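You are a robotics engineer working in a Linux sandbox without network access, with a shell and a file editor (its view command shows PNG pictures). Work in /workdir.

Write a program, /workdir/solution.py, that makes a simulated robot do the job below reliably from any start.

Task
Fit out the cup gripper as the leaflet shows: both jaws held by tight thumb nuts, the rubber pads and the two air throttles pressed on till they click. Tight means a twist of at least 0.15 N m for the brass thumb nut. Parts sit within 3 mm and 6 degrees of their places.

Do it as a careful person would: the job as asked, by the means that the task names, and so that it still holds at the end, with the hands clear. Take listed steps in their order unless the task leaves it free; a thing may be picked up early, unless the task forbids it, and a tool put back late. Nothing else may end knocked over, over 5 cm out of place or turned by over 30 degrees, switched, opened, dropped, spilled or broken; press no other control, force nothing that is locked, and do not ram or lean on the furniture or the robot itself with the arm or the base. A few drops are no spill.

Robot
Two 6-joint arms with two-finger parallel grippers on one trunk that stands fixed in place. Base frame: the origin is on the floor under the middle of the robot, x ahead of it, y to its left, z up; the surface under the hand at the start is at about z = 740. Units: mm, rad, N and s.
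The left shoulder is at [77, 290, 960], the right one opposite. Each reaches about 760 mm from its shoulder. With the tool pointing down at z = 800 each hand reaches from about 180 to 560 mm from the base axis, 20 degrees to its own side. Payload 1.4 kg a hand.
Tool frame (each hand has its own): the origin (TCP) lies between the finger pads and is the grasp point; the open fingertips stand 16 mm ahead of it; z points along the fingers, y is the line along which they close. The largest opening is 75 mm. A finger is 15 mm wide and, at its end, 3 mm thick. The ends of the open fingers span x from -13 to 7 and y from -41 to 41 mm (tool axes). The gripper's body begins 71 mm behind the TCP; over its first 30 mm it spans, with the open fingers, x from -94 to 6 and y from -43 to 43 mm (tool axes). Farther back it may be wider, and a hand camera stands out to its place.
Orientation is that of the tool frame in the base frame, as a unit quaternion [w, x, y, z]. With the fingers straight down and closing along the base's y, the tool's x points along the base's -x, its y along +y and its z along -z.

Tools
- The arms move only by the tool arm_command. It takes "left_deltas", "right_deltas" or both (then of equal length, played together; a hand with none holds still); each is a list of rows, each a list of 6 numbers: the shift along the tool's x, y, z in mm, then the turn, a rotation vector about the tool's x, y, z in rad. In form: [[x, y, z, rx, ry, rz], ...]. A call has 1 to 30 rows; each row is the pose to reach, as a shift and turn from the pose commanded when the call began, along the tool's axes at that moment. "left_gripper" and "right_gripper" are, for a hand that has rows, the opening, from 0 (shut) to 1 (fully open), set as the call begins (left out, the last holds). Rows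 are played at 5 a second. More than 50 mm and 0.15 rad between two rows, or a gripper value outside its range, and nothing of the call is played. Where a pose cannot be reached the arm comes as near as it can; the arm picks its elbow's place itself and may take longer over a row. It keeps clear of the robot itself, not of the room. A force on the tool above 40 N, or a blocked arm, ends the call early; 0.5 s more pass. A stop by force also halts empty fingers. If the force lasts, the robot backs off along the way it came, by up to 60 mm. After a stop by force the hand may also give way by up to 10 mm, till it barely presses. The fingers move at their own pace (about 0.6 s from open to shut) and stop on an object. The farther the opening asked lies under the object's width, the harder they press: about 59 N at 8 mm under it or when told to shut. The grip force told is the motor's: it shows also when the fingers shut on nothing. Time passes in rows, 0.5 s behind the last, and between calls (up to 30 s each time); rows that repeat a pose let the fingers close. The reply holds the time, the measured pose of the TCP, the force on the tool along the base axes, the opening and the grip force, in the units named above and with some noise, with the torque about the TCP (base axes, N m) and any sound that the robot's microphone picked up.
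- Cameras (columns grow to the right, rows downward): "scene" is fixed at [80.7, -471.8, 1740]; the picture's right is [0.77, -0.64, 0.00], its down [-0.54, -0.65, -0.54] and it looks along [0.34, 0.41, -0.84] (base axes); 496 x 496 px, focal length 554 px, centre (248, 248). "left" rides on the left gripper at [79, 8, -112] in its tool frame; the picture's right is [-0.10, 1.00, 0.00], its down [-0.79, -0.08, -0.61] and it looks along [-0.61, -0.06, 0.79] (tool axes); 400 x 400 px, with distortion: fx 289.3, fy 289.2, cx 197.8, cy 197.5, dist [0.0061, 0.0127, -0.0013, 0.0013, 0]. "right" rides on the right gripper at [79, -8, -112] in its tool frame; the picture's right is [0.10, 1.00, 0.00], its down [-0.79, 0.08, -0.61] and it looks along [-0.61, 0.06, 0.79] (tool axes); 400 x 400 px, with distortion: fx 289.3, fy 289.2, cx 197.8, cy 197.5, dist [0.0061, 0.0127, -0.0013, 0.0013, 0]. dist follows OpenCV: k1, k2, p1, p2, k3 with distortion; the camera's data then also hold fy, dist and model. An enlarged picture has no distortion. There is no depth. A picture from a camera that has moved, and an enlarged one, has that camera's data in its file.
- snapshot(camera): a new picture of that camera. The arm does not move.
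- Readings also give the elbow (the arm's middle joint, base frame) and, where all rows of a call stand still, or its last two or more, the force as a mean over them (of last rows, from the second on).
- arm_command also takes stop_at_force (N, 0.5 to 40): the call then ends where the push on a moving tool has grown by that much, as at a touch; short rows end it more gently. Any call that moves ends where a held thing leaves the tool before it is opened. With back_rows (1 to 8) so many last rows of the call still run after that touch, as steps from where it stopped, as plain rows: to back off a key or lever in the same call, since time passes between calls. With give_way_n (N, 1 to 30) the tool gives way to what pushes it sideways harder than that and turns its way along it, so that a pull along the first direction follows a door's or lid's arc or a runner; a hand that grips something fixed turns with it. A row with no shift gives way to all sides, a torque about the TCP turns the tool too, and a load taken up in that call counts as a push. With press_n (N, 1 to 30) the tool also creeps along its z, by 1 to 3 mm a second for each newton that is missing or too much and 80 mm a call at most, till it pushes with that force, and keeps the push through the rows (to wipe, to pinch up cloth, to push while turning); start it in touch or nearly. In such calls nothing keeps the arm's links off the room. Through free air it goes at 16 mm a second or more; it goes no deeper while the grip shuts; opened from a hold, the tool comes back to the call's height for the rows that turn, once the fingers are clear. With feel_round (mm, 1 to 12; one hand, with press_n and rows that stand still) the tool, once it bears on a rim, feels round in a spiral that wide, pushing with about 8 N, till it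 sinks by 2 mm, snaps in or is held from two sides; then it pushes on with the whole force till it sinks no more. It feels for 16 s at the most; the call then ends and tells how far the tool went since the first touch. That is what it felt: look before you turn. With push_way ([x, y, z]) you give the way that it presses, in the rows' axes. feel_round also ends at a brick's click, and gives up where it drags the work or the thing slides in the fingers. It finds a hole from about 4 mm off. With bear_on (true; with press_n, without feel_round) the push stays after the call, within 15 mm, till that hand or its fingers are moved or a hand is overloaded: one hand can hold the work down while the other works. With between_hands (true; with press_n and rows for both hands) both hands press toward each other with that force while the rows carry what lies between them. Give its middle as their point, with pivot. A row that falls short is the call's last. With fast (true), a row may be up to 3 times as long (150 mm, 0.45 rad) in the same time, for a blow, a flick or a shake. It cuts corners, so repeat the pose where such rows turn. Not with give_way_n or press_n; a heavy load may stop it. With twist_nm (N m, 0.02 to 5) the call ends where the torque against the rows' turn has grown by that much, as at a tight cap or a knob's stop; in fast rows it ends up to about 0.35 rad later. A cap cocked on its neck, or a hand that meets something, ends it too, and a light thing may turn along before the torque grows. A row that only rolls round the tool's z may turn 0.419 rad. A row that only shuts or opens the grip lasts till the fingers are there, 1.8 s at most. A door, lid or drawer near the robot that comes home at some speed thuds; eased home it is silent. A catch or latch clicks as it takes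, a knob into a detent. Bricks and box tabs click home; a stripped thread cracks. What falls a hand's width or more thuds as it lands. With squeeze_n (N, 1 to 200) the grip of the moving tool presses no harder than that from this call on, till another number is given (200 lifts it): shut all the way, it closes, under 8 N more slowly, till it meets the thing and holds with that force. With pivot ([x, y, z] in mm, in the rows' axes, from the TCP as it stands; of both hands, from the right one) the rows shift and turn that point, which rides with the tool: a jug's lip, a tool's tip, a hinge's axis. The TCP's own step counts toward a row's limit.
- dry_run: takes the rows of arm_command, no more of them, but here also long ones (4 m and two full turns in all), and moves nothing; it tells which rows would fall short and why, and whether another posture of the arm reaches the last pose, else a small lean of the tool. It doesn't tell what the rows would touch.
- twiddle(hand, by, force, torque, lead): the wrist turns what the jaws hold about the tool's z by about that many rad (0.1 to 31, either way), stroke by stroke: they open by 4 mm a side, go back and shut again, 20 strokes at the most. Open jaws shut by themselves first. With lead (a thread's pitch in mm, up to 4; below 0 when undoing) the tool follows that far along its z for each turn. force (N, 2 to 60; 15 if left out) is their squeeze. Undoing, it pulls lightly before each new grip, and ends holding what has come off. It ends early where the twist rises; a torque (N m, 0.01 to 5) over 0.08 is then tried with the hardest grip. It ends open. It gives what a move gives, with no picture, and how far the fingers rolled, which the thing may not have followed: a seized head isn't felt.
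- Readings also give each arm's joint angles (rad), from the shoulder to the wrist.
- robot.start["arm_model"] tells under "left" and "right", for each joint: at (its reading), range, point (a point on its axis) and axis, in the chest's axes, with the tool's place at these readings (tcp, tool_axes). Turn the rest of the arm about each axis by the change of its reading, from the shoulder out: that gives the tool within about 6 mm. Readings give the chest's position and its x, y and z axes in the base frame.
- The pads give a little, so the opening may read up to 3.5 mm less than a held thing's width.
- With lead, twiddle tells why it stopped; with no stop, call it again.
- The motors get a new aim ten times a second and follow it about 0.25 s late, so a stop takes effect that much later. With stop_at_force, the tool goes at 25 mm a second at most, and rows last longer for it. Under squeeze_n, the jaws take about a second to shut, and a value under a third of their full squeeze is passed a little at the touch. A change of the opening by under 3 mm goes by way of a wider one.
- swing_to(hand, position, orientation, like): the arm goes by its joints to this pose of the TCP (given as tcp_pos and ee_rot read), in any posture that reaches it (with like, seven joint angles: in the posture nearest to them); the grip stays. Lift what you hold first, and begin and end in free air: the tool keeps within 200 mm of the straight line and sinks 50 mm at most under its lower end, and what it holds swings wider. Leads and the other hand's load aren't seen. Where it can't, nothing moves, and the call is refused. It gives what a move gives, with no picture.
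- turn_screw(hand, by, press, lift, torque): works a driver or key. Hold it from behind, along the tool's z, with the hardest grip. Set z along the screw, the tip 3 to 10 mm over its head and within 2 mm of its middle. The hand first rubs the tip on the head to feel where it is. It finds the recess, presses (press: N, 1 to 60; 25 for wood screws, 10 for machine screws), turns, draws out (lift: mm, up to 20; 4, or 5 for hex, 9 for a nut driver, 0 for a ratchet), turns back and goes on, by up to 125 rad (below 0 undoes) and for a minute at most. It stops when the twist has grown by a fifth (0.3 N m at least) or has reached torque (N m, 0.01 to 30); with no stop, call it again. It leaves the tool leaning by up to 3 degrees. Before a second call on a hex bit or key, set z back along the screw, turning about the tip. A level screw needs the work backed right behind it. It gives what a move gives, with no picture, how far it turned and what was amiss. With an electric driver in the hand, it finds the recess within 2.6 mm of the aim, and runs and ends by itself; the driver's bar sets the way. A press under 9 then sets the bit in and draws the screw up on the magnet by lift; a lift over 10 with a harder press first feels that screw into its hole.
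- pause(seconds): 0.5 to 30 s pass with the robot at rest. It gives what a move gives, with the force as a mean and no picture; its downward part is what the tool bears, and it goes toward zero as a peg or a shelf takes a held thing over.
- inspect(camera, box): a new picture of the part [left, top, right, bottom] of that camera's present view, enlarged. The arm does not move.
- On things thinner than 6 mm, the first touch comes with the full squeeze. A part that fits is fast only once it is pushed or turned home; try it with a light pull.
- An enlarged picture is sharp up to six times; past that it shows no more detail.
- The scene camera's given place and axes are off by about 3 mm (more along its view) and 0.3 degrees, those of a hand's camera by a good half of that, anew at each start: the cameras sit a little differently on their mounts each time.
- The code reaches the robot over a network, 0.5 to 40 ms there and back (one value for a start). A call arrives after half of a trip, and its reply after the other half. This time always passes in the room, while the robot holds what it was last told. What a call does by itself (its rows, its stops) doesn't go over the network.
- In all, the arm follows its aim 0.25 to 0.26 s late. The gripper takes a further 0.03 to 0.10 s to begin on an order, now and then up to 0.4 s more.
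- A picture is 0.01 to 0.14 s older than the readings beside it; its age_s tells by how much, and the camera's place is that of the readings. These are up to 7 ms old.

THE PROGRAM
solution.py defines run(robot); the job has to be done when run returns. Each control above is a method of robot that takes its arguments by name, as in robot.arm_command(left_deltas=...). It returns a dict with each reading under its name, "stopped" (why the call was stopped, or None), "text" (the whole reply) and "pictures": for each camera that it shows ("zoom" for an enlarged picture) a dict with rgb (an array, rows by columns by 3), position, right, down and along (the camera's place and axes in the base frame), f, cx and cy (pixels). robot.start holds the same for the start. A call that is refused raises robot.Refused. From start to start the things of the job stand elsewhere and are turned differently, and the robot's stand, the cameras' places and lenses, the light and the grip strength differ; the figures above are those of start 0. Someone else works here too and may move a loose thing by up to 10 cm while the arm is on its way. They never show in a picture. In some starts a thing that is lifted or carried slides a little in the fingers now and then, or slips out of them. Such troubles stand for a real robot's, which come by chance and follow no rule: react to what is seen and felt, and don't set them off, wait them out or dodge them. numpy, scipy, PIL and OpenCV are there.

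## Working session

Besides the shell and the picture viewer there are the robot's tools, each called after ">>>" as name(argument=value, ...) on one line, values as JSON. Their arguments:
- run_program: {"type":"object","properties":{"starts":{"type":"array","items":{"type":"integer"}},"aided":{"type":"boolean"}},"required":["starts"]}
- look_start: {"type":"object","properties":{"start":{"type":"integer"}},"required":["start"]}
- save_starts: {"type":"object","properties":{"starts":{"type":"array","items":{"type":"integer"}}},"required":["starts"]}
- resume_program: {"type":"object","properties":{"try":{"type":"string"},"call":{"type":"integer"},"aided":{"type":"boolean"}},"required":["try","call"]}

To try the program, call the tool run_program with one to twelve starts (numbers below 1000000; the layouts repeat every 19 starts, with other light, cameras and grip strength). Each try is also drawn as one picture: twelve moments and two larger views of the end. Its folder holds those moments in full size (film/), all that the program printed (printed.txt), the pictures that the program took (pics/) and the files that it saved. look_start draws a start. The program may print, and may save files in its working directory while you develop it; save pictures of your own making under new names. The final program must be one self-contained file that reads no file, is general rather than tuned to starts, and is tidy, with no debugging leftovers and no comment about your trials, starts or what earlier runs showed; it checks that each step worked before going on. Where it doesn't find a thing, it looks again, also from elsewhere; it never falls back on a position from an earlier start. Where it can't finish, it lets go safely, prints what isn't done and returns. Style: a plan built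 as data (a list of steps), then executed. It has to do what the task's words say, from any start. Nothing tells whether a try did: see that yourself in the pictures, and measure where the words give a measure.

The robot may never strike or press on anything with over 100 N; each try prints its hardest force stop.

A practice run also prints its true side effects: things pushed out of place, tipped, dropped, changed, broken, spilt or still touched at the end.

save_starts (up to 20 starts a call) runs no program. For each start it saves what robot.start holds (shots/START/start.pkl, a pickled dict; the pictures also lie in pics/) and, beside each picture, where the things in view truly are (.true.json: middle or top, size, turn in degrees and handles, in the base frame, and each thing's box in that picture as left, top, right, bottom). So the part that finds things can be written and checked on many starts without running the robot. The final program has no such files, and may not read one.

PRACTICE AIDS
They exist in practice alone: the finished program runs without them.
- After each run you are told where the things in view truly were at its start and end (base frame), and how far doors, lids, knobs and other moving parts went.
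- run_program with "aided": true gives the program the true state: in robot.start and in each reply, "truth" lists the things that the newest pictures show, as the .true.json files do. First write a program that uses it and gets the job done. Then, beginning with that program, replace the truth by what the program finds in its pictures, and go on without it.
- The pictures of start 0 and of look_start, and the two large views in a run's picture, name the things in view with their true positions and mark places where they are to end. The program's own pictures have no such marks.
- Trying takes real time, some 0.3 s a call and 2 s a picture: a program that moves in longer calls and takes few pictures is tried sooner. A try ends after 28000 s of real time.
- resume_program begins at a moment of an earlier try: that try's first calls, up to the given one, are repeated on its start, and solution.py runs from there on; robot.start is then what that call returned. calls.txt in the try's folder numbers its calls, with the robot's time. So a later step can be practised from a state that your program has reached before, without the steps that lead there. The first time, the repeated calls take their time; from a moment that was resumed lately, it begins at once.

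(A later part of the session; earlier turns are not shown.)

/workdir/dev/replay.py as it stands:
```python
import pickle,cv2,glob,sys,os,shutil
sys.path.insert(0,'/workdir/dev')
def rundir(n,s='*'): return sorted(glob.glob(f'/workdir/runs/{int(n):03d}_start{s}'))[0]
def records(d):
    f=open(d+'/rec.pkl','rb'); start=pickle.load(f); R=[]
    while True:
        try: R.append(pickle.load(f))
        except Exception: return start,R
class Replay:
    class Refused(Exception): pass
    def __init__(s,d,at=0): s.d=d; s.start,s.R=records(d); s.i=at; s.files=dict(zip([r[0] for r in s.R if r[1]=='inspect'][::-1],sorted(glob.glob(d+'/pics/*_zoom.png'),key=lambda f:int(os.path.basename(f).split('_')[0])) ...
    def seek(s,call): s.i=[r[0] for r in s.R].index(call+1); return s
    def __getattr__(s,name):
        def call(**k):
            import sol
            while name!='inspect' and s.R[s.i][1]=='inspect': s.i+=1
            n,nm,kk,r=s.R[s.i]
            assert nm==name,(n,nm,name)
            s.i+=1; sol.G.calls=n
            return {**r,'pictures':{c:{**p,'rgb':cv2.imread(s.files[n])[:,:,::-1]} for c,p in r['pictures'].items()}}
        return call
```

```bash
cd /workdir && cat src/f_skills.py src/g_plan.py; cat build.sh dev/hooks.py
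```

```text
# ---------------------------------------------------------------- handling parts

IN_HAND = (2, 0.7, 2, 0.01, 0.06, 0.02)     # how far a part may be from where it was gripped
DOUBT = 2.2                                 # how well a part's size in a picture tells its distance
NUDGE = 3.5                                 # the force that slips a part down its pin


def pick(bench, part, leg):
    """Closes in on a part, looking at it again at each stage, and lifts it. False if it has moved."""
    arm, kind = leg.arm, part.kind
    bench.use(arm)
    part.pose, arm.opening = leg.start, kind.width + PLAY
    arm.travel(arm.raised(part.pose @ leg.grip, 2 * part.middle[Z] + 8), wait=True)
    for stage in range(4):
        if not bench.locate(arm, part, 10 if stage else 18, 0.45):
            arm.move(arm.aloft(arm.pose))
            return False
        miss = (part.pose @ leg.grip - arm.pose)[:3, 3]
        note('pick', stage, 'miss', miss, 'part', to_row(part.pose)); obs(arm, part)  #DBG
        if np.abs(miss).max() < 1.6:
            break
        arm.move(part.pose @ leg.grip, pace=0.35, settle=True)
    arm.grip(0.0)
    note('gripped', arm.read('width'), arm.read('grasp_force'))  #DBG
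    if not -4.5 < arm.read('width') - kind.width < 2.5:
        raise Setback(f'the fingers did not close on the {kind.name}')
    bench.loose = [other for other in bench.loose if other is not part]
    held = inv(arm.pose) @ part.pose
    arm.held = Thing(kind.solids, shift(y=-apply(held, (kind.grip_x, 0, kind.grip_z))[Y]) @ held, kind)
    arm.move(arm.raised(arm.pose, 25), pace=0.4)
    check_grip(arm, [arm.look(arm.load.points, 8)], [])
    return True


def check_grip(arm, views, screens):
    """Measures how the held part sits between the fingers."""
    kept = match(views, [arm.load], [arm.hand, *screens], np.multiply(IN_HAND, 0.03), 0.4)
    slid = match(views, [arm.load], [arm.hand, *screens], IN_HAND, 5)
    found = slid if slid.quality - 0.06 * slid.surprise > kept.quality else kept
    note('held', kept.quality, slid.quality, to_row(inv(arm.load.pose) @ found.motion @ arm.load.pose) * SC)  #DBG
    if found.quality < 0.33:
        raise Setback(f'the {arm.held.kind.name} does not sit in the fingers as it was taken')
    arm.held.pose = inv(arm.pose) @ found.motion @ arm.load.pose


def let_go(arm):
    """Opens the fingers, draws the hand up and returns the part."""
    part, arm.held = arm.load, None
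    arm.grip(part.kind.width + PLAY)
    arm.move(arm.raised(arm.pose, 2 * part.middle[Z] + 5), pace=0.4, wait=True)
    return part


def set_down(bench, arm, spot):
    goal = spot @ inv(arm.held.pose)
    arm.travel(arm.raised(goal, 15), wait=True)
    check_grip(arm, [arm.look(arm.load.points, 8)], [])
    arm.move(shift(z=-3) @ spot @ inv(arm.held.pose), pace=0.2, settle=True)
    note('set down', to_row(arm.load.pose), arm.read('force'))  #DBG
    bench.loose.append(let_go(arm))


def fetch(bench, kind, seat):
    """Gets a part into a hand that can put it on the seat; returns that last leg of its way."""
    part = None
    for _ in range(8):
        part = part or bench.find(kind)
        leg = plan_leg(bench, part, seat)
        if not leg.final:
            bench.scan(bench.look_over(apply(leg.end, part.middle), 400))
            leg = plan_leg(bench, part, seat)
        if not pick(bench, part, leg):
            part = None
        elif leg.final:
            return leg
        else:
            set_down(bench, leg.arm, leg.end)
            part = bench.loose[-1]
    raise Setback(f'the {kind.name} could not be picked up')


def take_bearings(bench, arm, point, screens, margin=35):
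    """Corrects the arm's pose against the fixture; returns a whole view and one round a point."""
    views = [arm.look(), arm.look(point[None], margin)]
    screens = [arm.hand, *screens, *(part for part in bench.fitted.values() if part not in bench.fast)]
    found = search(views, [bench.fixture, *bench.fast], screens, (3, 3, 3, 0.006, 0.006, 0.006), 4, shift(*point))
    note('bearings', round(found.quality, 2), found.count, apply(found.motion, point) - point, to_row(found.motion)[3:] * 1e3)  #DBG
    if found.quality < 0.4 or found.surprise > 5:
        raise Setback('the cup gripper does not show as it should')
    arm.skew = inv(found.motion) @ arm.skew
    for view in views:
        view.place(arm.pose @ arm.mount)
    return views


def off_seat(arm, part, seat, doubt):
    """How far a part is beside its seat and above it, if its distance from the camera is that doubtful."""
    offset, ray = (part.pose - seat)[:3, 3], unit(part.centre - (arm.pose @ arm.mount)[:3, 3])
    offset -= ray * np.clip(offset[:2] @ ray[:2] / (ray[:2] @ ray[:2]), -doubt, doubt)
    return norm(offset[:2]), offset[Z]


def sight(bench, arm, seat, doubt=0.0):
    """Looks at the held part and its seat; returns how far it is beside the seat, and above it."""
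    views = take_bearings(bench, arm, (arm.pose @ PINCH)[:3, 3] - 8 * UP, [arm.load])
    check_grip(arm, views[1:] if arm.held.kind.round else views, bench.fitted.values())
    note('sight', to_row(inv(seat) @ arm.load.pose) * SC, 'F', arm.read('force'))  #DBG
    return off_seat(arm, arm.load, seat, doubt)


def lower(arm, seat, heights, forces, circle=0.0):
    """Lowers the held part through heights over its seat, pressing, circling and shaking a little."""
    heights, forces, circle = np.broadcast_arrays(heights, forces, circle)
    rows = []
    for row, (height, force, radius) in enumerate(zip(heights, forces, circle)):
        goal = seat @ shift(radius * np.cos(row), radius * np.sin(row), height) @ inv(arm.held.pose)
        rows.append(arm.pressing(goal, -force * UP) + SHAKE / 2 * (-1) ** row * (row < len(heights) - 1))
    arm.play(rows)
    note('lower', heights[-1], forces[-1], to_row(inv(seat) @ arm.load.pose) * SC, 'F', arm.read('force'))  #DBG


def line_up(bench, arm, seat):
    """Brings the held part to just above the pin that it goes on."""
    sight(bench, arm, seat)
    if arm.strain(seat @ inv(arm.held.pose)) > 108:
        raise Setback(f'the {arm.held.kind.name} has slid too far in the fingers')
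    for _ in range(2):
        arm.move(seat @ shift(z=arm.held.kind.entry + 4) @ inv(arm.held.pose), pace=0.25, settle=True)
        if sight(bench, arm, seat)[0] < 2:
            break


def slip_on(bench, arm, seat):
    """Lowers the held part down its pin; False where it does not go as far as it should."""
    rest, height = arm.held.kind.rest, (arm.load.pose - seat)[Z, 3]
    for circle in (0.0, 2.0, 3.5):
        share = np.linspace(0, 1, 9 + int(max(height - rest, 0) / 2 + 3 * circle))
        lower(arm, seat, height + share * (rest - 2 - height), NUDGE * share ** 4, circle * np.sin(np.pi * share))
        if arm.clicked:
            return True
        beside, height = sight(bench, arm, seat, DOUBT)
        if height < rest or beside > 4:
            return beside < 1.8
    return False


def straddle(bench, arm, pose, opening, height):
    """Brings the open fingers down from a height to a pose astride something on the fixture."""
    bench.use(arm)
    arm.opening = opening
    go = arm.move if norm((arm.pose - pose)[:2, 3]) < 25 and not arm.adrift else arm.travel
    go(arm.raised(pose, height), wait=True)
    take_bearings(bench, arm, (pose @ PINCH)[:3, 3], [])
    arm.move(pose, pace=0.3, settle=True)


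def bring(bench, step, seat):
    """Puts the step's part on its pin, still held; returns the arm and the seat as spun for it."""
    kind, part = step.kind, bench.fitted.get(step.name)
    if part:
        leg = plan_hold(bench, kind, part.pose, [thing for thing in bench.built if thing is not part])
        arm, seat = leg.arm, seat @ turn(Z, heading(inv(seat) @ leg.end) * kind.round)
        straddle(bench, arm, leg.start @ leg.grip, kind.width + PLAY, 2 * part.middle[Z] + 8)
        arm.grip(0.0)
        arm.held = Thing(kind.solids, inv(arm.pose) @ leg.start, kind)
        del bench.fitted[step.name]
    else:
        leg = fetch(bench, kind, seat)
        arm, seat = leg.arm, leg.end
        arm.travel(arm.raised(seat @ inv(arm.held.pose), kind.entry + 14), wait=True)
        line_up(bench, arm, seat)
    for _ in range(3):
        if slip_on(bench, arm, seat):
            return arm, seat
        arm.move(arm.raised(arm.pose, kind.entry + 14 - (arm.load.pose - seat)[Z, 3]), pace=0.25, wait=True)
        line_up(bench, arm, seat)
    raise Setback(f'the {kind.name} does not go on')


def measure(bench, arm, views, part, spread):
    """Finds a part on the fixture anew."""
    screens = [arm.hand, *(thing for thing in bench.built if thing is not part)]
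    seen = best_match(views, [Thing(part.solids, part.pose)], screens, spread, 5, 0.45)
    if seen is None:
        raise Setback(f'the {part.kind.name} is not where it was put')
    part.pose = seen.pose


def leave(bench, arm, seat, force, spread, tolerance):
    """Stops pressing with that force, lets go of the part, and checks that it sits on its seat."""
    lower(arm, seat, 0, np.linspace(force - 1, 0, int(force)))
    part = let_go(arm)
    part.pose = seat
    measure(bench, arm, take_bearings(bench, arm, seat[:3, 3] + 12 * UP, [part]), part, spread)
    note('seated', to_row(inv(seat) @ part.pose) * SC)  #DBG
    if norm(off_seat(arm, part, seat, DOUBT)) > tolerance:
        raise Setback(f'the {part.kind.name} does not sit right')
    return part


# ---------------------------------------------------------------- jaws, pads and throttles

ON_PIN = (0.7, 0.7, 3, 0.02, 0.02, 0.01)    # how far fitted parts may be from where they belong
ON_SLIDER = (0.5, 0.7, 0.7, 0.003, 0.003, 0.05)
LONGEST_LEAD = 100.0                        # an aim farther beyond the hand counts as a blocked arm


def seat_jaw(bench, step, seat):
    """Sets a jaw on its slider's stud and dowel."""
    bench.fitted[step.name] = leave(bench, *bring(bench, step, seat), NUDGE, ON_SLIDER, 2.0)


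def straighten(bench, jaw, seat):
    """Turns a loose jaw into line by closing the fingers on its outer pin where that belongs."""
    x, y = PINS[-1]
    leg = plan_hold(bench, PAD, seat @ shift(x, y if jaw.kind is LEFT_JAW else -y), bench.built)
    arm, pose = leg.arm, leg.end @ leg.grip
    straddle(bench, arm, pose, 36, 25)
    arm.grip(6)
    arm.move(pose, settle=True)
    arm.grip(36)
    arm.move(arm.raised(pose, 25), pace=0.4)


def press_on(bench, step, seat):
    """Presses a pad or a throttle on, ever harder, till it clicks."""
    arm, seat = bring(bench, step, seat)
    give = norm((arm.frames(arm.pressing(arm.pose, -UP))[-1] - arm.reading)[:3, 3])
    force, most = NUDGE, min(16.0, LONGEST_LEAD / give)
    while not arm.clicked and force < most:
        lower(arm, seat, 0, np.minimum(force + np.linspace(0.6, 3, 5), most))
        force = min(force + 3, most)
    bench.fitted[step.name] = leave(bench, arm, seat, force, ON_PIN, 3.0 if arm.clicked else 1.2)
    bench.fast.append(bench.fitted[step.name])


# ---------------------------------------------------------------- thumb nuts

PITCH = 1.0
TIGHT = 0.28                                # N m: well over what is asked, as the reading holds friction too
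ASKEW = 0.025                               # a jaw that is turned by more than this is set straight
LIGHT_GRIP, LET_GO = NUT.width - 2.6, NUT.width + 9


def swing(stroke, start, end, opening, gap, hop=0.0):
    """Sets the fingers and swings the hand round a nut, rising by `hop` on the way."""
    arm, phase = stroke.arm, np.linspace(0, np.pi, int(4 + 3 * abs(end - start)))
    spins, heights = start + (end - start) * (1 - np.cos(phase)) / 2, gap - 1.5 + hop * np.sin(phase)
    arm.opening = opening
    arm.play(arm.angles(stroke.seat @ turn(Z, spins) @ shift(z=heights) @ stroke.grip), fast=True)
    note('swing', end, arm.read('torque'), arm.read('force'), arm.read('width'), arm.read('grasp_force'), to_row(inv(stroke.seat @ turn(Z, end)) @ arm.pose @ inv(stroke.grip)) * SC)  #DBG


def start_nut(bench, step, seat):
    """Sets a nut on the stud and gives it a first turn, so that the thread takes."""
    arm, spun = bring(bench, step, seat)
    gap, grip = (arm.load.pose - seat)[Z, 3], inv(arm.held.pose)
    lower(arm, spun, gap, np.linspace(NUDGE - 1, 0, 3))
    end = np.clip(swing_range(arm, NUT, spun, grip, [])[0], -1.4, -0.4)
    swing(Stroke(arm, spun, grip, 0, end), 0, end, 0, gap - 1.5)
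    nut = let_go(arm)
    nut.pose = seat @ shift(z=gap)
    return nut


def gauge(bench, stroke, nut, jaw):
    """Looks at a nut and the jaw under it; returns the gap between them."""
    stroke.arm.rest()
    views = take_bearings(bench, stroke.arm, nut.centre, [])
    measure(bench, stroke.arm, views[1:], nut, (0.3, 0.3, 3, 0.003, 0.003, 0.003))
    gap = (nut.pose - stroke.seat)[Z, 3]
    nut.pose, jaw.pose = stroke.seat @ shift(z=gap), stroke.seat @ shift(z=-JAW_HEIGHT)
    measure(bench, stroke.arm, views, jaw, ON_SLIDER)
    note('GAP', gap, 'jaw', to_row(inv(stroke.seat) @ jaw.pose) * SC)  #DBG
    return gap


def run_down(bench, stroke, nut, jaw, until):
    """Turns a nut with a light grip, stroke by stroke, till the gap under it is down to `until`."""
    advance = PITCH * (stroke.start - stroke.end) / (2 * np.pi)
    straddle(bench, stroke.arm, nut.pose @ turn(Z, stroke.start) @ stroke.grip, LET_GO + 6, 20)
    for _ in range(10):
        gap = gauge(bench, stroke, nut, jaw)
        if gap <= until + 0.15:
            return
        for gap in np.arange(gap, max(until, gap - 2), -advance):
            swing(stroke, stroke.start, stroke.end, LIGHT_GRIP, gap)
            swing(stroke, stroke.end, stroke.start, LET_GO, gap, hop=10)
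        nut.pose = stroke.seat @ shift(z=gap - advance)
    raise Setback('the thumb nut does not run down')


def tighten(stroke):
    """Turns a nut home with a light grip, then on by small steps with a firm one till it is tight."""
    arm, middle = stroke.arm, (stroke.start + stroke.end) / 2
    for _ in range(12):
        swing(stroke, stroke.start, stroke.end, LIGHT_GRIP, 0)
        swing(stroke, stroke.end, middle + 0.25, LET_GO, 0.5, hop=8)
        arm.grip(0.0)
        twists = [0.0]
        for spin in middle + 0.25 - 0.07 * np.arange(1, 10):
            arm.play([arm.angles(stroke.seat @ turn(Z, spin) @ stroke.grip)])
            twists.append(arm.read('torque')[Z])
            if sorted(twists)[-2] >= TIGHT or (len(twists) > 3 and max(twists) < TIGHT / 2):
                break
        arm.grip(LET_GO)
        note('twists', np.array(twists))  #DBG
        if sorted(twists)[-2] >= 0.9 * TIGHT:
            return
        swing(stroke, spin, stroke.start, LET_GO, 0, hop=8)
    raise Setback('the thumb nut does not get tight')


def screw_on(bench, step, seat):
    """Runs a thumb nut down its stud and tightens it, with the jaw under it in line."""
    if step.name not in bench.fitted:
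        bench.fitted[step.name] = start_nut(bench, step, seat)
    nut, jaw, stroke = bench.fitted[step.name], bench.fitted[step.jaw], plan_stroke(bench, seat)
    note('stroke', stroke.arm.side, np.arccos(-stroke.grip[2, 2]), stroke.start, stroke.end)  #DBG
    run_down(bench, stroke, nut, jaw, 0.7)
    for _ in range(3):
        if abs(heading(inv(seat) @ jaw.pose)) > ASKEW:
            straighten(bench, jaw, seat)
            run_down(bench, stroke, nut, jaw, 0.7)
    checkpoint(bench, 'near', stroke=stroke)  #DBG
    tighten(stroke)
    stroke.arm.move(stroke.arm.raised(stroke.arm.pose, 20), pace=0.4)
    if gauge(bench, stroke, nut, jaw) > 1.2:
        raise Setback('the thumb nut has jammed above the jaw')
    bench.fast += [jaw, nut]


# ---------------------------------------------------------------- after a setback

def free_hands(bench):
    """Sets down what a hand still holds, and lifts the hands clear of the work."""
    for arm in bench.arms:
        if arm.held and arm.read('width') < 4:
            lost, arm.held = arm.load, None
            lost.pose = shift(*lost.centre[:2], TABLE) @ shift(*-lost.middle[:2])
            bench.loose.append(lost)
        if arm.held and not arm.clicked:
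            arm.move(arm.aloft(arm.pose), pace=0.4)
            things = bench.built + bench.loose
            spots = (free_spots(arm.held, things)[:, None] @ turn(Z, SPINS if arm.held.kind.round else [0])).reshape(-1, 4, 4)
            hands = spots @ inv(arm.held.pose)
            set_down(bench, arm, spots[np.argmin(arm.strain(hands) + crowding(hands, arm.held.kind.width + PLAY, things))])
        arm.held = None
        arm.grip(max(arm.opening, 40.0))
        arm.move(arm.aloft(arm.pose), pace=0.4)


def withdraw(bench):
    free_hands(bench)
    for arm in bench.arms:
        arm.park()


def look_at_seat(bench, step, seat):
    """Notes whether the step's part has been left on its pin."""
    bench.fitted.pop(step.name, None)
    arm = bench.arms[int(seat[Y, 3] < 0)]
    bench.look_from_above(arm, seat[:3, 3], (250, 0.6, 0))
    options = [Thing(step.kind.solids, seat @ shift(z=z), step.kind) for z in np.arange(0, step.kind.entry, 5)]
    views = take_bearings(bench, arm, seat[:3, 3] + 15 * UP, options[:1], 50)
    part = best_match(views, options, [arm.hand, *bench.built], (1, 1, 3, 0.03, 0.03, 0.05), 5, 0.6)
    note('on seat', part and to_row(inv(seat) @ part.pose) * SC)  #DBG
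    if part:
        bench.fitted[step.name] = part


# ---------------------------------------------------------------- the job

# A step fits a part of a kind at a place on the fixture; a pad's place is given on its jaw.
Step = namedtuple('Step', 'name skill kind place jaw', defaults=[None])
PLAN = [
    Step('left jaw', seat_jaw, LEFT_JAW, (STUD_X, SLIDER_Y, SLIDER_TOP)),
    Step('right jaw', seat_jaw, RIGHT_JAW, (STUD_X, -SLIDER_Y, SLIDER_TOP)),
    Step('left thumb nut', screw_on, NUT, (STUD_X, SLIDER_Y, SLIDER_TOP + JAW_HEIGHT), 'left jaw'),
    Step('right thumb nut', screw_on, NUT, (STUD_X, -SLIDER_Y, SLIDER_TOP + JAW_HEIGHT), 'right jaw'),
    Step('right inner pad', press_on, PAD, (PINS[0][X], -PINS[0][Y], JAW_HEIGHT), 'right jaw'),
    Step('right outer pad', press_on, PAD, (PINS[1][X], -PINS[1][Y], JAW_HEIGHT), 'right jaw'),
    Step('left inner pad', press_on, PAD, (*PINS[0], JAW_HEIGHT), 'left jaw'),
    Step('left outer pad', press_on, PAD, (*PINS[1], JAW_HEIGHT), 'left jaw'),
    Step('blue throttle', press_on, BLUE_THROTTLE, (PORT_X, SLIDER_Y, PORT_SEAT)),
    Step('red throttle', press_on, RED_THROTTLE, (PORT_X, -SLIDER_Y, PORT_SEAT)),
]
ATTEMPTS = 6


def persist(robot, bench, action):
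    """Runs an action, freeing the hands and trying again after each setback; True if it got done."""
    for attempt in range(ATTEMPTS):
        try:
            if attempt:
                free_hands(bench)
            action(attempt > 0)
            return True
        except (Setback, robot.Refused) as setback:
            print(f'Setback: {setback}')
            note('SETBACK', setback, [(f.name, f.lineno) for f in traceback.extract_tb(setback.__traceback__)][2:])  #DBG
    return False


def carry_out(bench, step, again):
    checkpoint(bench, 'begin ' + step.name)  #DBG
    seat = (bench.fitted[step.jaw] if step.kind is PAD else bench.fixture).pose @ shift(*step.place)
    if again:
        look_at_seat(bench, step, seat)
    for arm in bench.arms:
        arm.clicked &= step.name in bench.fitted
    step.skill(bench, step, seat)


def run(robot):
    bench, left = Bench(robot), list(PLAN)
    if persist(robot, bench, lambda again: bench.survey([step.kind for step in PLAN])):
        while left and persist(robot, bench, lambda again: carry_out(bench, left[0], again)):
            left.pop(0)
    checkpoint(bench, 'end')  #DBG
    persist(robot, bench, lambda again: withdraw(bench))
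    print('Not done: ' + ', '.join(step.name for step in left) if left else 'The cup gripper is fitted out.')
#!/bin/bash
# build.sh [final | experiment.py]
cd /workdir
if [ "$1" = final ]; then cat src/?_*.py | grep -v '#DBG$' > solution.py; else cat src/?_*.py dev/hooks.py $1 > solution.py; fi
cat src/?_*.py dev/hooks.py > dev/sol.py
python3 -c "import solution" && wc -l solution.py; rm -rf __pycache__


# ======== development hooks ========
import pickle, os, time, traceback, io, re
np.set_printoptions(precision=2, suppress=True, linewidth=220)
SC = np.array([1, 1, 1, 1e3, 1e3, 1e3])
class G: real = {}; calls = 0; clock = 0; log = None; rec = None; nsk = 0; sketch = True; out = '.'
def note(*a):
    if G.log is None: G.log = open(G.out + '/notes.txt', 'w')
    print(f'[{G.calls} {G.clock:.0f}s]', *[round(float(x), 3) if isinstance(x, (float, np.floating)) else x for x in a], file=G.log, flush=True)
def sounds(arm): return {k: v for k, v in arm.reply.items() if not re.match('left_|right_|chest|left joints|right joints|pictures|text|truth|clock|stop', k)}
def sketch(views, things, screens, motion, hits, row):
    if not G.sketch: return
    moved = [Thing(t.solids, motion @ t.pose) for t in things]; ims = []
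    for v in views:
        im = cv2.resize((255 * (v.image / 255.) ** 0.7).astype(np.uint8), None, fx=1.5, fy=1.5, interpolation=cv2.INTER_CUBIC)
        s = max(2, 0.3 * v.focal / norm(moved[0].centre - v.eye))
        P, n, d, w = find_edges(v, moved, screens, s); uv = v.pixels(P); r = d - dot(uv, n)
        for p, ri, wi in zip(uv, r, w): cv2.circle(im, tuple(np.round(((p + .5) * 1.5 - .5) * 16).astype(int).tolist()), 18, (0, 255, 0) if abs(ri) < .6 * s and wi > .15 else (255, 0, 255), -1, cv2.LINE_AA, 4)
        im = np.ascontiguousarray(im[::-1, ::-1])
        cv2.putText(im, f'{G.calls} q{sum(hits) / max(len(hits), 20):.2f} n{len(hits)} {(row * SC).round(1).tolist()}', (4, 20), 0, .55, (0, 255, 255), 1); ims.append(im)
    os.makedirs(G.out + '/sk', exist_ok=True); G.nsk += 1
    cv2.imwrite(f'{G.out}/sk/{G.calls:04d}_{G.nsk:04d}.jpg', np.hstack(ims)[:, :, ::-1])
class Tap:
    def __init__(s, robot):
        s.r = robot; s.start = robot.start; s.Refused = robot.Refused; G.rec = open('rec.pkl', 'wb'); pickle.dump(dict(robot.start), G.rec)
    def __getattr__(s, name):
        def call(**k):
            t = time.time(); r = getattr(s.r, name)(**k); G.real[name] = G.real.get(name, 0) + time.time() - t; G.calls += 1; G.clock = r.get('clock', G.clock)
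            pickle.dump((G.calls, name, k, {**r, 'pictures': {c: {a: b for a, b in p.items() if a != 'rgb'} for c, p in r.get('pictures', {}).items()}}), G.rec); G.rec.flush()
            return r
        return call
class Pk(pickle.Pickler):
    def persistent_id(s, o):
        if type(o).__name__ in ('Tap', 'Replay'): return 'robot'
        if isinstance(o, Kind): return 'kind:' + o.name
        if isinstance(o, type) and globals().get(o.__name__) is o and o.__module__ == Thing.__module__: return 'cls:' + o.__name__
def unpk(path, robot):
    class U(pickle.Unpickler):
        def persistent_load(s, i): return robot if i == 'robot' else next(k for k in KINDS if k.name == i[5:]) if i[:5] == 'kind:' else globals()[i[4:]]
    return U(open(path, 'rb')).load()
def obs(arm, part):
    with open(G.out + '/obs.pkl', 'ab') as f: pickle.dump((G.calls, arm.sign, arm.solve(arm.reading), part.kind.name, apply(inv(arm.pose), part.centre), part.middle[2]), f)
_match, _vinit = match, View.__init__
def _v(s, picture, pose): _vinit(s, picture, pose); s.call = G.calls
View.__init__ = _v
def match(views, things, screens, spread, reach, frame=None, *start):
    sk, G.sketch = G.sketch, G.sketch and not start
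    m = _match(views, things, screens, spread, reach, frame, *start); G.sketch = sk
    if start:
        if m.quality > G.q + .02: note('search', G.q, '->', m.quality); G.q = m.quality; sketch(views, things, screens, m.motion, [m.quality] * max(20, m.count), np.zeros(6))
    else: G.q = m.quality
    if G.rec and not start:
        nm = lambda t: (next((k.name for k in KINDS if k.solids is t.solids), None) or (t.kind.name if t.kind else 'fixture' if len(t.solids) > 12 else round(2 * (t.solids[1].corners[0, 1] - FINGER[0, 2]), 2)), t.pose)
        with open('matches.pkl', 'ab') as f: pickle.dump(dict(views=[(v.call, v.focal, v.middle, v.axes, v.eye) for v in views], things=[nm(t) for t in things], screens=[nm(t) for t in screens], spread=spread, reach=reach, frame=frame, m=tuple(m), by=[f.name for f in traceback.extract_stack()[-5:-1]]), f)
    return m
def checkpoint(bench, tag, **k):
    note('CHECKPOINT', tag); os.makedirs(G.out + '/ck', exist_ok=True)
    try: Pk(open(f'{G.out}/ck/{G.calls}.pkl', 'wb')).dump(dict(bench=bench, tag=tag, **k))
    except Exception as e: note('no checkpoint', repr(e))
_run = run
def run(robot):
    t = time.process_time()
    try: (globals().get('experiment') or _run)(Tap(robot))
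    except Exception: note(traceback.format_exc()); print(traceback.format_exc()[-100:])
    note('cpu', time.process_time() - t, {k: round(v) for k, v in G.real.items()})
```

```bash
cd /workdir && cat dev/x_drop.py dev/drops.py /tmp/r1.py /tmp/r2.py /tmp/r3.py; cat dev/fake.py dev/rematch.py dev/ed.py dev/sum.sh; nproc; free -g
```

```text
NAMES={'left gripper jaw':LEFT_JAW,'right gripper jaw':RIGHT_JAW,'brass thumb nut':NUT,'rubber grip pad':PAD,'blue air throttle':BLUE_THROTTLE,'red air throttle':RED_THROTTLE}
def experiment(robot):
    G.sketch = False
    bench = Bench(robot); rng = np.random.default_rng(int(abs(robot.start['left_force'][0] * 1000 + robot.start['right_force'][1] * 77700 + robot.start['left_tcp_pos'][0] * 10)))
    bench.survey([s.kind for s in PLAN]); done = []
    def truth():
        return [t for t in robot.snapshot(camera='scene')['truth'] if t.get('name') in NAMES]
    for step in PLAN[::-1]:
        try:
            F = bench.fixture.pose
            seat = F @ (shift(*next(s for s in PLAN if s.name == step.jaw).place) if step.kind is PAD else np.eye(4)) @ shift(*step.place)
            part = next(p for p in bench.loose if p.kind is step.kind and p not in done); done.append(part)
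            leg = plan_leg(bench, part, seat); arm = leg.arm; c0 = part.centre
            if not pick(bench, part, leg): note('moved'); continue
            goal = arm.raised(leg.end @ inv(arm.held.pose), step.kind.entry + 14 if leg.final else 15)
            rows = arm.paced(arm.route([arm.aloft(arm.true(arm.aim)), arm.aloft(goal), goal]), 1.0)
            k = int(rng.integers(0, len(rows)))
            if k: arm.play(rows[:k])
            at = arm.load.centre; arm.held = None; arm.opening = step.kind.width + 5
            try: arm.play(rows[k:])
            except Setback: pass
            arm.park()
            T = truth(); mine = [t for t in T if NAMES[t['name']] is step.kind and not any(p.kind is step.kind and norm(p.centre - t['centre']) < 14 for p in bench.loose)]
            if not mine: note('DROP', step.kind.name, k, len(rows), apply(inv(F), at), 'LOST'); continue
            t = min(mine, key=lambda t: norm(t['centre'] - at)); c = np.array(t['centre'], float)
            note('DROP', step.kind.name, k, len(rows), apply(inv(F), at).round(), '->', apply(inv(F), c).round(), c, 'tilt', t.get('tilt'), 'dist', round(norm((c - at)[:2])))
            ghost = Thing(step.kind.solids, shift(*c) @ turn(Z, np.radians(t['yaw'] + 90)) @ shift(*-part.middle), step.kind); bench.loose.append(ghost); done.append(ghost)
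            if c[Z] < TABLE or not on_bench(c): continue
            arm = bench.arms[int(c[Y] < 0)]; shots = []
            for aim, wish in ((c + np.r_[rng.uniform(-60, 60, 2), 0], (400, 0.2, 0)), (c, (300, 0.2, 0)), (c, (250, 0.5, 0.6 * arm.sign))):
                bench.look_from_above(arm, aim, wish); pics = []
                for pts, m in ((None, 0), (c[None], 32 if step.kind.round else 95)):
                    keep = {}; ins = robot.inspect
                    robot.inspect = lambda **k: keep.setdefault('r', ins(**k)); arm.look(pts, m); del robot.inspect
                    pics.append({a: keep['r']['pictures']['zoom'][a] for a in ('rgb', 'f', 'cx', 'cy')})
                shots.append(dict(pics=pics, cam=arm.pose @ arm.mount, hand=arm.pose, truth=keep['r'].get('truth')))
            with open('drops.pkl', 'ab') as f: pickle.dump(dict(kind=step.kind.name, t=t, all=T, fixture=F, shots=shots, at=at, offsets=[a.offsets for a in bench.arms]), f)
        except (Setback, StopIteration) as e:
            note('SETBACK', repr(e))
            try: free_hands(bench)
            except Setback: pass
import sys,glob; sys.path.insert(0,'/workdir/dev')
import sol; from sol import *
from util import mont
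KN={k.name:k for k in KINDS}
def drops(pat='023_*'):
    D=[]
    for d in sorted(glob.glob(f'/workdir/runs/{pat}/drops.pkl')):
        f=open(d,'rb')
        while True:
            try: D.append(pickle.load(f)); D[-1]['run']=d.split('/')[-2]; D[-1]['i']=len(D)-1
            except EOFError: break
    return D
def odd(d): return d['t']['tilt']>3 or d['t']['foot_top_z'][0]>743
def nice(im): return (255*(np.asarray(im)[::-1,::-1]/255.)**.75).astype(np.uint8)
import sys; sys.path.insert(0,'/workdir/dev')
from drops import *
import time,shutil
G.out='/tmp'; G.sketch=False; shutil.rmtree('/tmp/sk',ignore_errors=True)
D=drops(); sel=[d for d in D if re.search(sys.argv[1],d['kind']) and (odd(d) or len(sys.argv)>3)]; ims=[];lab=[]
for d in sel:
  for si in map(int,sys.argv[2]):
    sh=d['shots'][si]; kind=KN[d['kind']]; V=[View(p,sh['cam']) for p in sh['pics']]; c=np.array(d['t']['centre'])
    S=[Thing(hand_solids(75),sh['hand']),Thing(fixture_solids(),d['fixture'])]; t0=time.time()
    P=[p for p in V[0].patches(S,[kind.colour]) if p.colour==kind.colour and len(p.pixels)>20 and norm(p.pixels-V[0].pixels(c),axis=1).min()<14]
    if not P: print(d['i'],si,kind.name,'no patch'); continue
    p=max(P,key=lambda p:len(p.pixels)); O=guesses(kind,V[0],p,TABLE+(60 if c[2]>790 else 0),True); t1=time.time(); R=[]
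    for o in O:
        m=match([V[1]],[o],S,STANDING if lean(o.pose)<.1 else FALLEN,5 if kind.round else 8); o.pose=m.motion@o.pose
        m=match([V[1]],[o],S,STANDING if lean(o.pose)<.1 else FALLEN,3); o.pose=m.motion@o.pose
        R.append(((m.quality-.4)*m.count**.5,m.quality,m.count,o))
    if not R: print(d['i'],si,kind.name,'no guess'); continue
    R.sort(key=lambda r:-r[0]); b=R[0][3]; alt=next((r for r in R if dot(r[3].pose[:3,2],b.pose[:3,2])<.8),R[0])
    print(d['i'],si,kind.name,'true',d['t']['tilt'],f'got {np.degrees(lean(b.pose)):.0f} q{R[0][1]:.2f} n{R[0][2]} s{R[0][0]:.1f} | alt {np.degrees(lean(alt[3].pose)):.0f} q{alt[1]:.2f} n{alt[2]} s{alt[0]:.1f}',(b.centre-c).round(),len(O),f'{t1-t0:.1f} {time.time()-t1:.1f}s')
    G.sketch=True; G.calls=len(ims); sketch([V[1]],[b],S,np.eye(4),[],np.zeros(6)); G.sketch=False
    im=cv2.imread(sorted(glob.glob('/tmp/sk/*'))[-1])[:,:,::-1]
    if kind.round: u=(600-1.5*V[1].pixels(b.centre)).clip(180,420).astype(int); im=im[u[1]-180:u[1]+180,u[0]-180:u[0]+180]
    ims.append(im); lab.append(f"{d['i']}.{si}")
mont(ims,6,266,labels=lab)
import sys; sys.path.insert(0,'/workdir/dev')
from drops import *
import shutil
G.out='/tmp'; G.sketch=False; shutil.rmtree('/tmp/sk',ignore_errors=True)
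D=drops(); ims=[]
for i,si,want in ((44,1,180),(44,2,180),(63,1,180),(63,2,180),(72,1,90),(72,2,90),(8,1,90),(65,1,90)):
    d=D[i]; sh=d['shots'][si]; kind=KN[d['kind']]; V=[View(p,sh['cam']) for p in sh['pics']]; c=np.array(d['t']['centre'])
    S=[Thing(hand_solids(75),sh['hand']),Thing(fixture_solids(),d['fixture'])]
    p=max([p for p in V[0].patches(S,[kind.colour]) if p.colour==kind.colour and len(p.pixels)>20 and norm(p.pixels-V[0].pixels(c),axis=1).min()<14],key=lambda p:len(p.pixels))
    O=[o for o in guesses(kind,V[0],p,TABLE,True) if abs(np.degrees(lean(o.pose))-want)<25]
    b=best_match([V[1]],O,S,6,.3); G.sketch=True; G.calls=len(ims); best_match([V[1]],[b],S,3,.3); G.sketch=False
    im=cv2.imread(sorted(glob.glob('/tmp/sk/*'))[-1])[:,:,::-1]
    if kind.round: u=(600-1.5*V[1].pixels(b.centre)).clip(160,440).astype(int); im=im[u[1]-160:u[1]+160,u[0]-160:u[0]+160]
    ims.append(im)
mont(ims,4,400)
import sys; sys.path.insert(0,'/workdir/dev')
from drops import *
import shutil
G.out='/tmp'; G.sketch=False; shutil.rmtree('/tmp/sk',ignore_errors=True)
D=drops(); ims=[]; rng=np.random.default_rng(0)
for i,si in itertools.product((8,9,65),(0,1,2)):
    d=D[i]; sh=d['shots'][si]; kind=KN[d['kind']]; V=[View(p,sh['cam']) for p in sh['pics']]; c=np.array(d['t']['centre'])
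    S=[Thing(hand_solids(75),sh['hand']),Thing(fixture_solids(),d['fixture'])]
    p=max([p for p in V[0].patches(S,[kind.colour]) if p.colour==kind.colour and len(p.pixels)>20 and norm(p.pixels-V[0].pixels(c),axis=1).min()<14],key=lambda p:len(p.pixels))
    O=guesses(kind,V[0],p,TABLE,True)
    b=best_match([V[1]],O,S,8,.3)
    if b is None: print(i,si,None); continue
    m=match([V[1]],[b],S,FALLEN,1); q=[m.quality]; P0=b.pose
    for k in range(20):
        o=Thing(b.solids,b.pose@shift(*b.middle)@from_row(rng.normal(size=6)*(2.5,2.5,2.5,.15,.03,.03))@shift(*-b.middle))
        m=match([V[1]],[o],S,FALLEN,3); q.append(m.quality)
        if m.quality>=max(q): b.pose=m.motion@o.pose
    print(i,si,np.array(q),np.degrees(lean(b.pose)).round(),to_row(inv(P0@shift(*b.middle))@b.pose@shift(*b.middle)))
    G.sketch=True; G.calls=len(ims); best_match([V[1]],[b],S,1,.3); G.sketch=False
    ims.append(cv2.imread(sorted(glob.glob('/tmp/sk/*'))[-1])[:,:,::-1])
mont(ims,3,520)
# smoke test: ideal kinematics, no vision.  fake.py start [experiment.py]
import sys; sys.path.insert(0,'/workdir/dev')
import sol,util
from sol import *
G.log=open('/tmp/notes.txt','w'); G.out='/tmp'; G.sketch=False
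class Fake:
    class Refused(Exception): pass
    def __init__(s,i):
        s.start=pickle.load(open(f'/workdir/shots/{i}/start.pkl','rb')); s.r=dict(s.start); s.r['stopped']=None; s.t=0; s.pics=0
    def arm_command(s,**k):
        side='left' if 'left_deltas' in k else 'right'; arm=ARMS[side]; rows=np.array(k[side+'_deltas']); G.calls+=1
        P=np.array([np.eye(4)]+[from_row(r) for r in rows]); st=to_row(inv(P[:-1])@P[1:]); f=3 if k.get('fast') else 1
        assert len(rows)<=30 and norm(st[:,:3],axis=1).max()<50*f and norm(st[:,3:],axis=1).max()<.15*f and 0<=k[side+'_gripper']<=1
        T=arm.aim@P[-1]; s.r=dict(s.r); s.r[side+'_tcp_pos']=T[:3,3]; s.r[side+'_ee_rot']=np.roll(Rotation.from_matrix(T[:3,:3]).as_quat(),1)
        w=k[side+'_gripper']*75; s.r[side+'_width']=max(w,19.5); s.r[side+'_grasp_force']=min(59,max(0,(20.5-w)*7.4)); s.r['heard']='snap'; s.r[side+'_torque']=[0,0,.35]; G.clock+=.5+.2*len(rows); return s.r
    def swing_to(s,**k): return s.r
    def inspect(s,**k): G.calls+=1; s.pics+=1; return dict(pictures=dict(zoom=s.start['pictures'][k['camera']]))
ARMS={}
_play=Arm.play
def play(s,*a,**k): ARMS[s.side]=s; return _play(s,*a,**k)
Arm.play=play; Arm.pressing=(lambda f:lambda s,p,F:f(s,p,0*F))(Arm.pressing)
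def fmatch(views,things,screens,spread,reach,frame=None,*a):
    find_edges(views[0],things,screens,2); return Match(np.eye(4),.9,200,0)
sol.match=fmatch
i=int(sys.argv[1]); R=Fake(i)
FP=pickle.load(open('/workdir/dev/fixposes.pkl','rb'))
names={'left gripper jaw':LEFT_JAW,'right gripper jaw':RIGHT_JAW,'brass thumb nut':NUT,'rubber grip pad':PAD,'blue air throttle':BLUE_THROTTLE,'red air throttle':RED_THROTTLE}
Bench.spot_fixture=lambda s,arm:Thing(fixture_solids(),shift(*FP[i][:2,3],740))
def scan(b,arm):
    if not b.loose and not b.fitted:
        for t in util.truth(i):
            k=names[t['name']]; p=Thing(k.solids,None,k); p.pose=shift(*t['centre'][:2],740)@turn(Z,0 if k.round else np.radians(t['yaw']+90))@shift(*-p.middle[:2]); b.loose.append(p)
    return []
Bench.scan=scan
Bench.find=lambda b,kind:min([p for p in b.loose if p.kind is kind],key=lambda p:norm(p.centre-b.fixture.centre))
sol.checkpoint=lambda b,tag,**k:print(tag,round(G.clock),end='; ')
if len(sys.argv)>2: exec(open(sys.argv[2]).read(),sol.__dict__); sol.experiment(R)
else: sol._run(R)
print('ok',G.calls,'calls',round(G.clock),'s',R.pics,'pictures')
# rematch.py run:start[,..] name-regex by-regex [calls] : re-runs recorded matches with the current code
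import sys,re,pickle,shutil; sys.path.insert(0,'/workdir/dev')
import sol; from sol import *
import replay
def load(d):
    f=open(d+'/matches.pkl','rb'); M=[]
    while True:
        try: M.append(pickle.load(f))
        except Exception: return M
def thing(nm,pose):
    if nm=='fixture': return Thing(fixture_solids(),pose)
    if not isinstance(nm,str): return Thing(hand_solids(nm),pose)
    k=next(k for k in KINDS if k.name==nm); return Thing(k.solids,pose,k)
def views(FL,m):
    V=[]
    for call,f,mid,axes,eye in m['views']:
        P=np.eye(4); P[:3,:3]=axes; P[:3,3]=eye; G.calls=call
        V.append(View(dict(rgb=cv2.imread(FL[call])[:,:,::-1],f=f,cx=mid[0]+.5,cy=mid[1]+.5),P))
    return V
def each(specs,name='.',by='.',calls=None):
    for sp in specs.split(','):
        import glob
        r,s=sp.split(':')
        for d in sorted(glob.glob(f'/workdir/runs/{int(r):03d}_start{s}')):
            FL=replay.Replay(d).files
            for m in load(d):
                if re.search(name,str(m['things'][0][0])) and re.search(by,' '.join(m['by'])) and (not calls or m['views'][-1][0] in calls):
                    yield d.split('/')[-1],m,views(FL,m),[thing(*t) for t in m['things']],[thing(*t) for t in m['screens']]
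if __name__=='__main__':
    G.out='/tmp'; shutil.rmtree('/tmp/sk',ignore_errors=True)
    calls=[int(c) for c in sys.argv[4].split(',')] if len(sys.argv)>4 else None
    for d,m,V,T,S in each(*sys.argv[1:4],calls):
        n=match(V,T,S,m['spread'],m['reach'],m['frame']); P=T[0].pose
        print(d,G.calls,m['things'][0][0],m['by'][-1],f"q {m['m'][1]:.2f}->{n.quality:.2f} n{n.count}",(to_row(inv(P)@m['m'][0]@P)*SC).round(1),(to_row(inv(P)@n.motion@P)*SC).round(1))
import sys
def ed(f,*pairs):
    import glob
    p=glob.glob(f'/workdir/src/{f}_*.py')[0] if len(f)==1 else f
    s=open(p).read()
    for a,b in zip(pairs[::2],pairs[1::2]):
        assert s.count(a)==1,(f,s.count(a),a)
        s=s.replace(a,b)
    open(p,'w').write(s)
#!/bin/bash
# sum.sh run [regex]
for d in /workdir/runs/$(printf %03d $1)_*; do echo "== $(basename $d)"; grep CHECKPOINT $d/notes.txt | grep -v near | sed -E 's/\[([0-9]+) ([0-9]+)s\] CHECKPOINT (begin )?(.)[a-z]* ?(.?)[a-z]* ?(.?).*/\4\5\6@\1:\2/' | tr '\n' ' '; echo; grep -E "${2:-SETBACK|Error|trouble|twists|cpu}" $d/notes.txt | cut -c1-230; grep HEARD $d/notes.txt | sed -E 's/\[([0-9]+) .*HEARD /\1:/' | tr '\n' ' '; echo; done
2
               total        used        free      shared  buff/cache   available
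Mem:               3           0           3           0           0           3
Swap:              0           0           0
```

```bash
cd /workdir && ls runs | tail -30; ls runs/022_start22* 2>/dev/null | head; cat dev/n.sh dev/sk.py dev/x_part.py
```

```text
021_start12
021_start13
021_start14
021_start15
021_start16
021_start5
021_start6
021_start7
021_start8
021_start9
022_start21
022_start22
022_start25
022_start26
022_start27
022_start29
022_start31
022_start36
022_start37
022_start38
022_start39
022_start42
023_start1
023_start11
023_start14
023_start27
023_start37
023_start4
023_start6
023_start9
calls.txt
ck
film
film.png
matches.pkl
notes.txt
obs.pkl
pics
printed.txt
rec.pkl
#!/bin/bash
# n.sh run start from to [exclude regex]
awk -v a=$3 -v b=$4 '{c=substr($1,2)+0} c>=a&&c<=b' /workdir/runs/$(printf %03d $1)_start$2/notes.txt | grep -vE "${5:-^$}" | sed -E 's/ +/ /g; s/\[ /[/g; s/([0-9]\.[0-9])[0-9]([] ])/\1\2/3g' | cut -c1-200
#!/usr/bin/env python3
# sk.py ncol size item... ; item = run:start:call[:k] (sketch) or run:start:pCALL (plain picture)
import sys,glob,cv2,numpy as np
sys.path.insert(0,'/workdir/dev')
from util import mont
from replay import rundir,Replay
ims=[];lab=[]
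for it in sys.argv[3:]:
    r,s,cs,*k=it.split(':'); d='/tmp' if r=='t' else rundir(r,s)
    for c in cs.split(','):
        if c[0]=='p':
            FL=Replay(d).files; a,_,b=c[1:].partition('-')
            for n in range(int(a),int(b or a)+1):
                for f in [f for k_,f in FL.items() if k_==n]: ims.append((255*(cv2.imread(f)[::-1,::-1,::-1]/255.)**.75).astype(np.uint8)); lab.append(f'{s}:{n}')
        else:
            F=sorted(glob.glob(f'{d}/sk/{int(c):04d}_*.jpg'))
            for f in ([F[int(k[0])]] if k else F):
                im=cv2.imread(f)[:,:,::-1]
                for j in range(im.shape[1]//600): ims.append(im[:,600*j:600*j+600]); lab.append('')
mont(ims,int(sys.argv[1]),int(sys.argv[2]),'/tmp/a.png',lab); print(len(ims))


def nut_only(bench, step, seat):
    if step.name not in bench.fitted:
        bench.fitted[step.name] = start_nut(bench, step, seat)
    bench.fast += [bench.fitted[step.jaw]]


def experiment(robot):
    global ATTEMPTS
    ATTEMPTS = 3
    bench = Bench(robot)
    if persist(robot, bench, lambda again: bench.survey([step.kind for step in PLAN])):
        for step in PLAN:
            if 'outer' in step.name or (step.jaw and step.jaw not in bench.fitted): continue
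            if step.kind is NUT: step = step._replace(skill=nut_only)
            if not persist(robot, bench, lambda again: carry_out(bench, step, again)):
                print('FAILED', step.name); persist(robot, bench, lambda again: free_hands(bench))
    checkpoint(bench, 'end')
```

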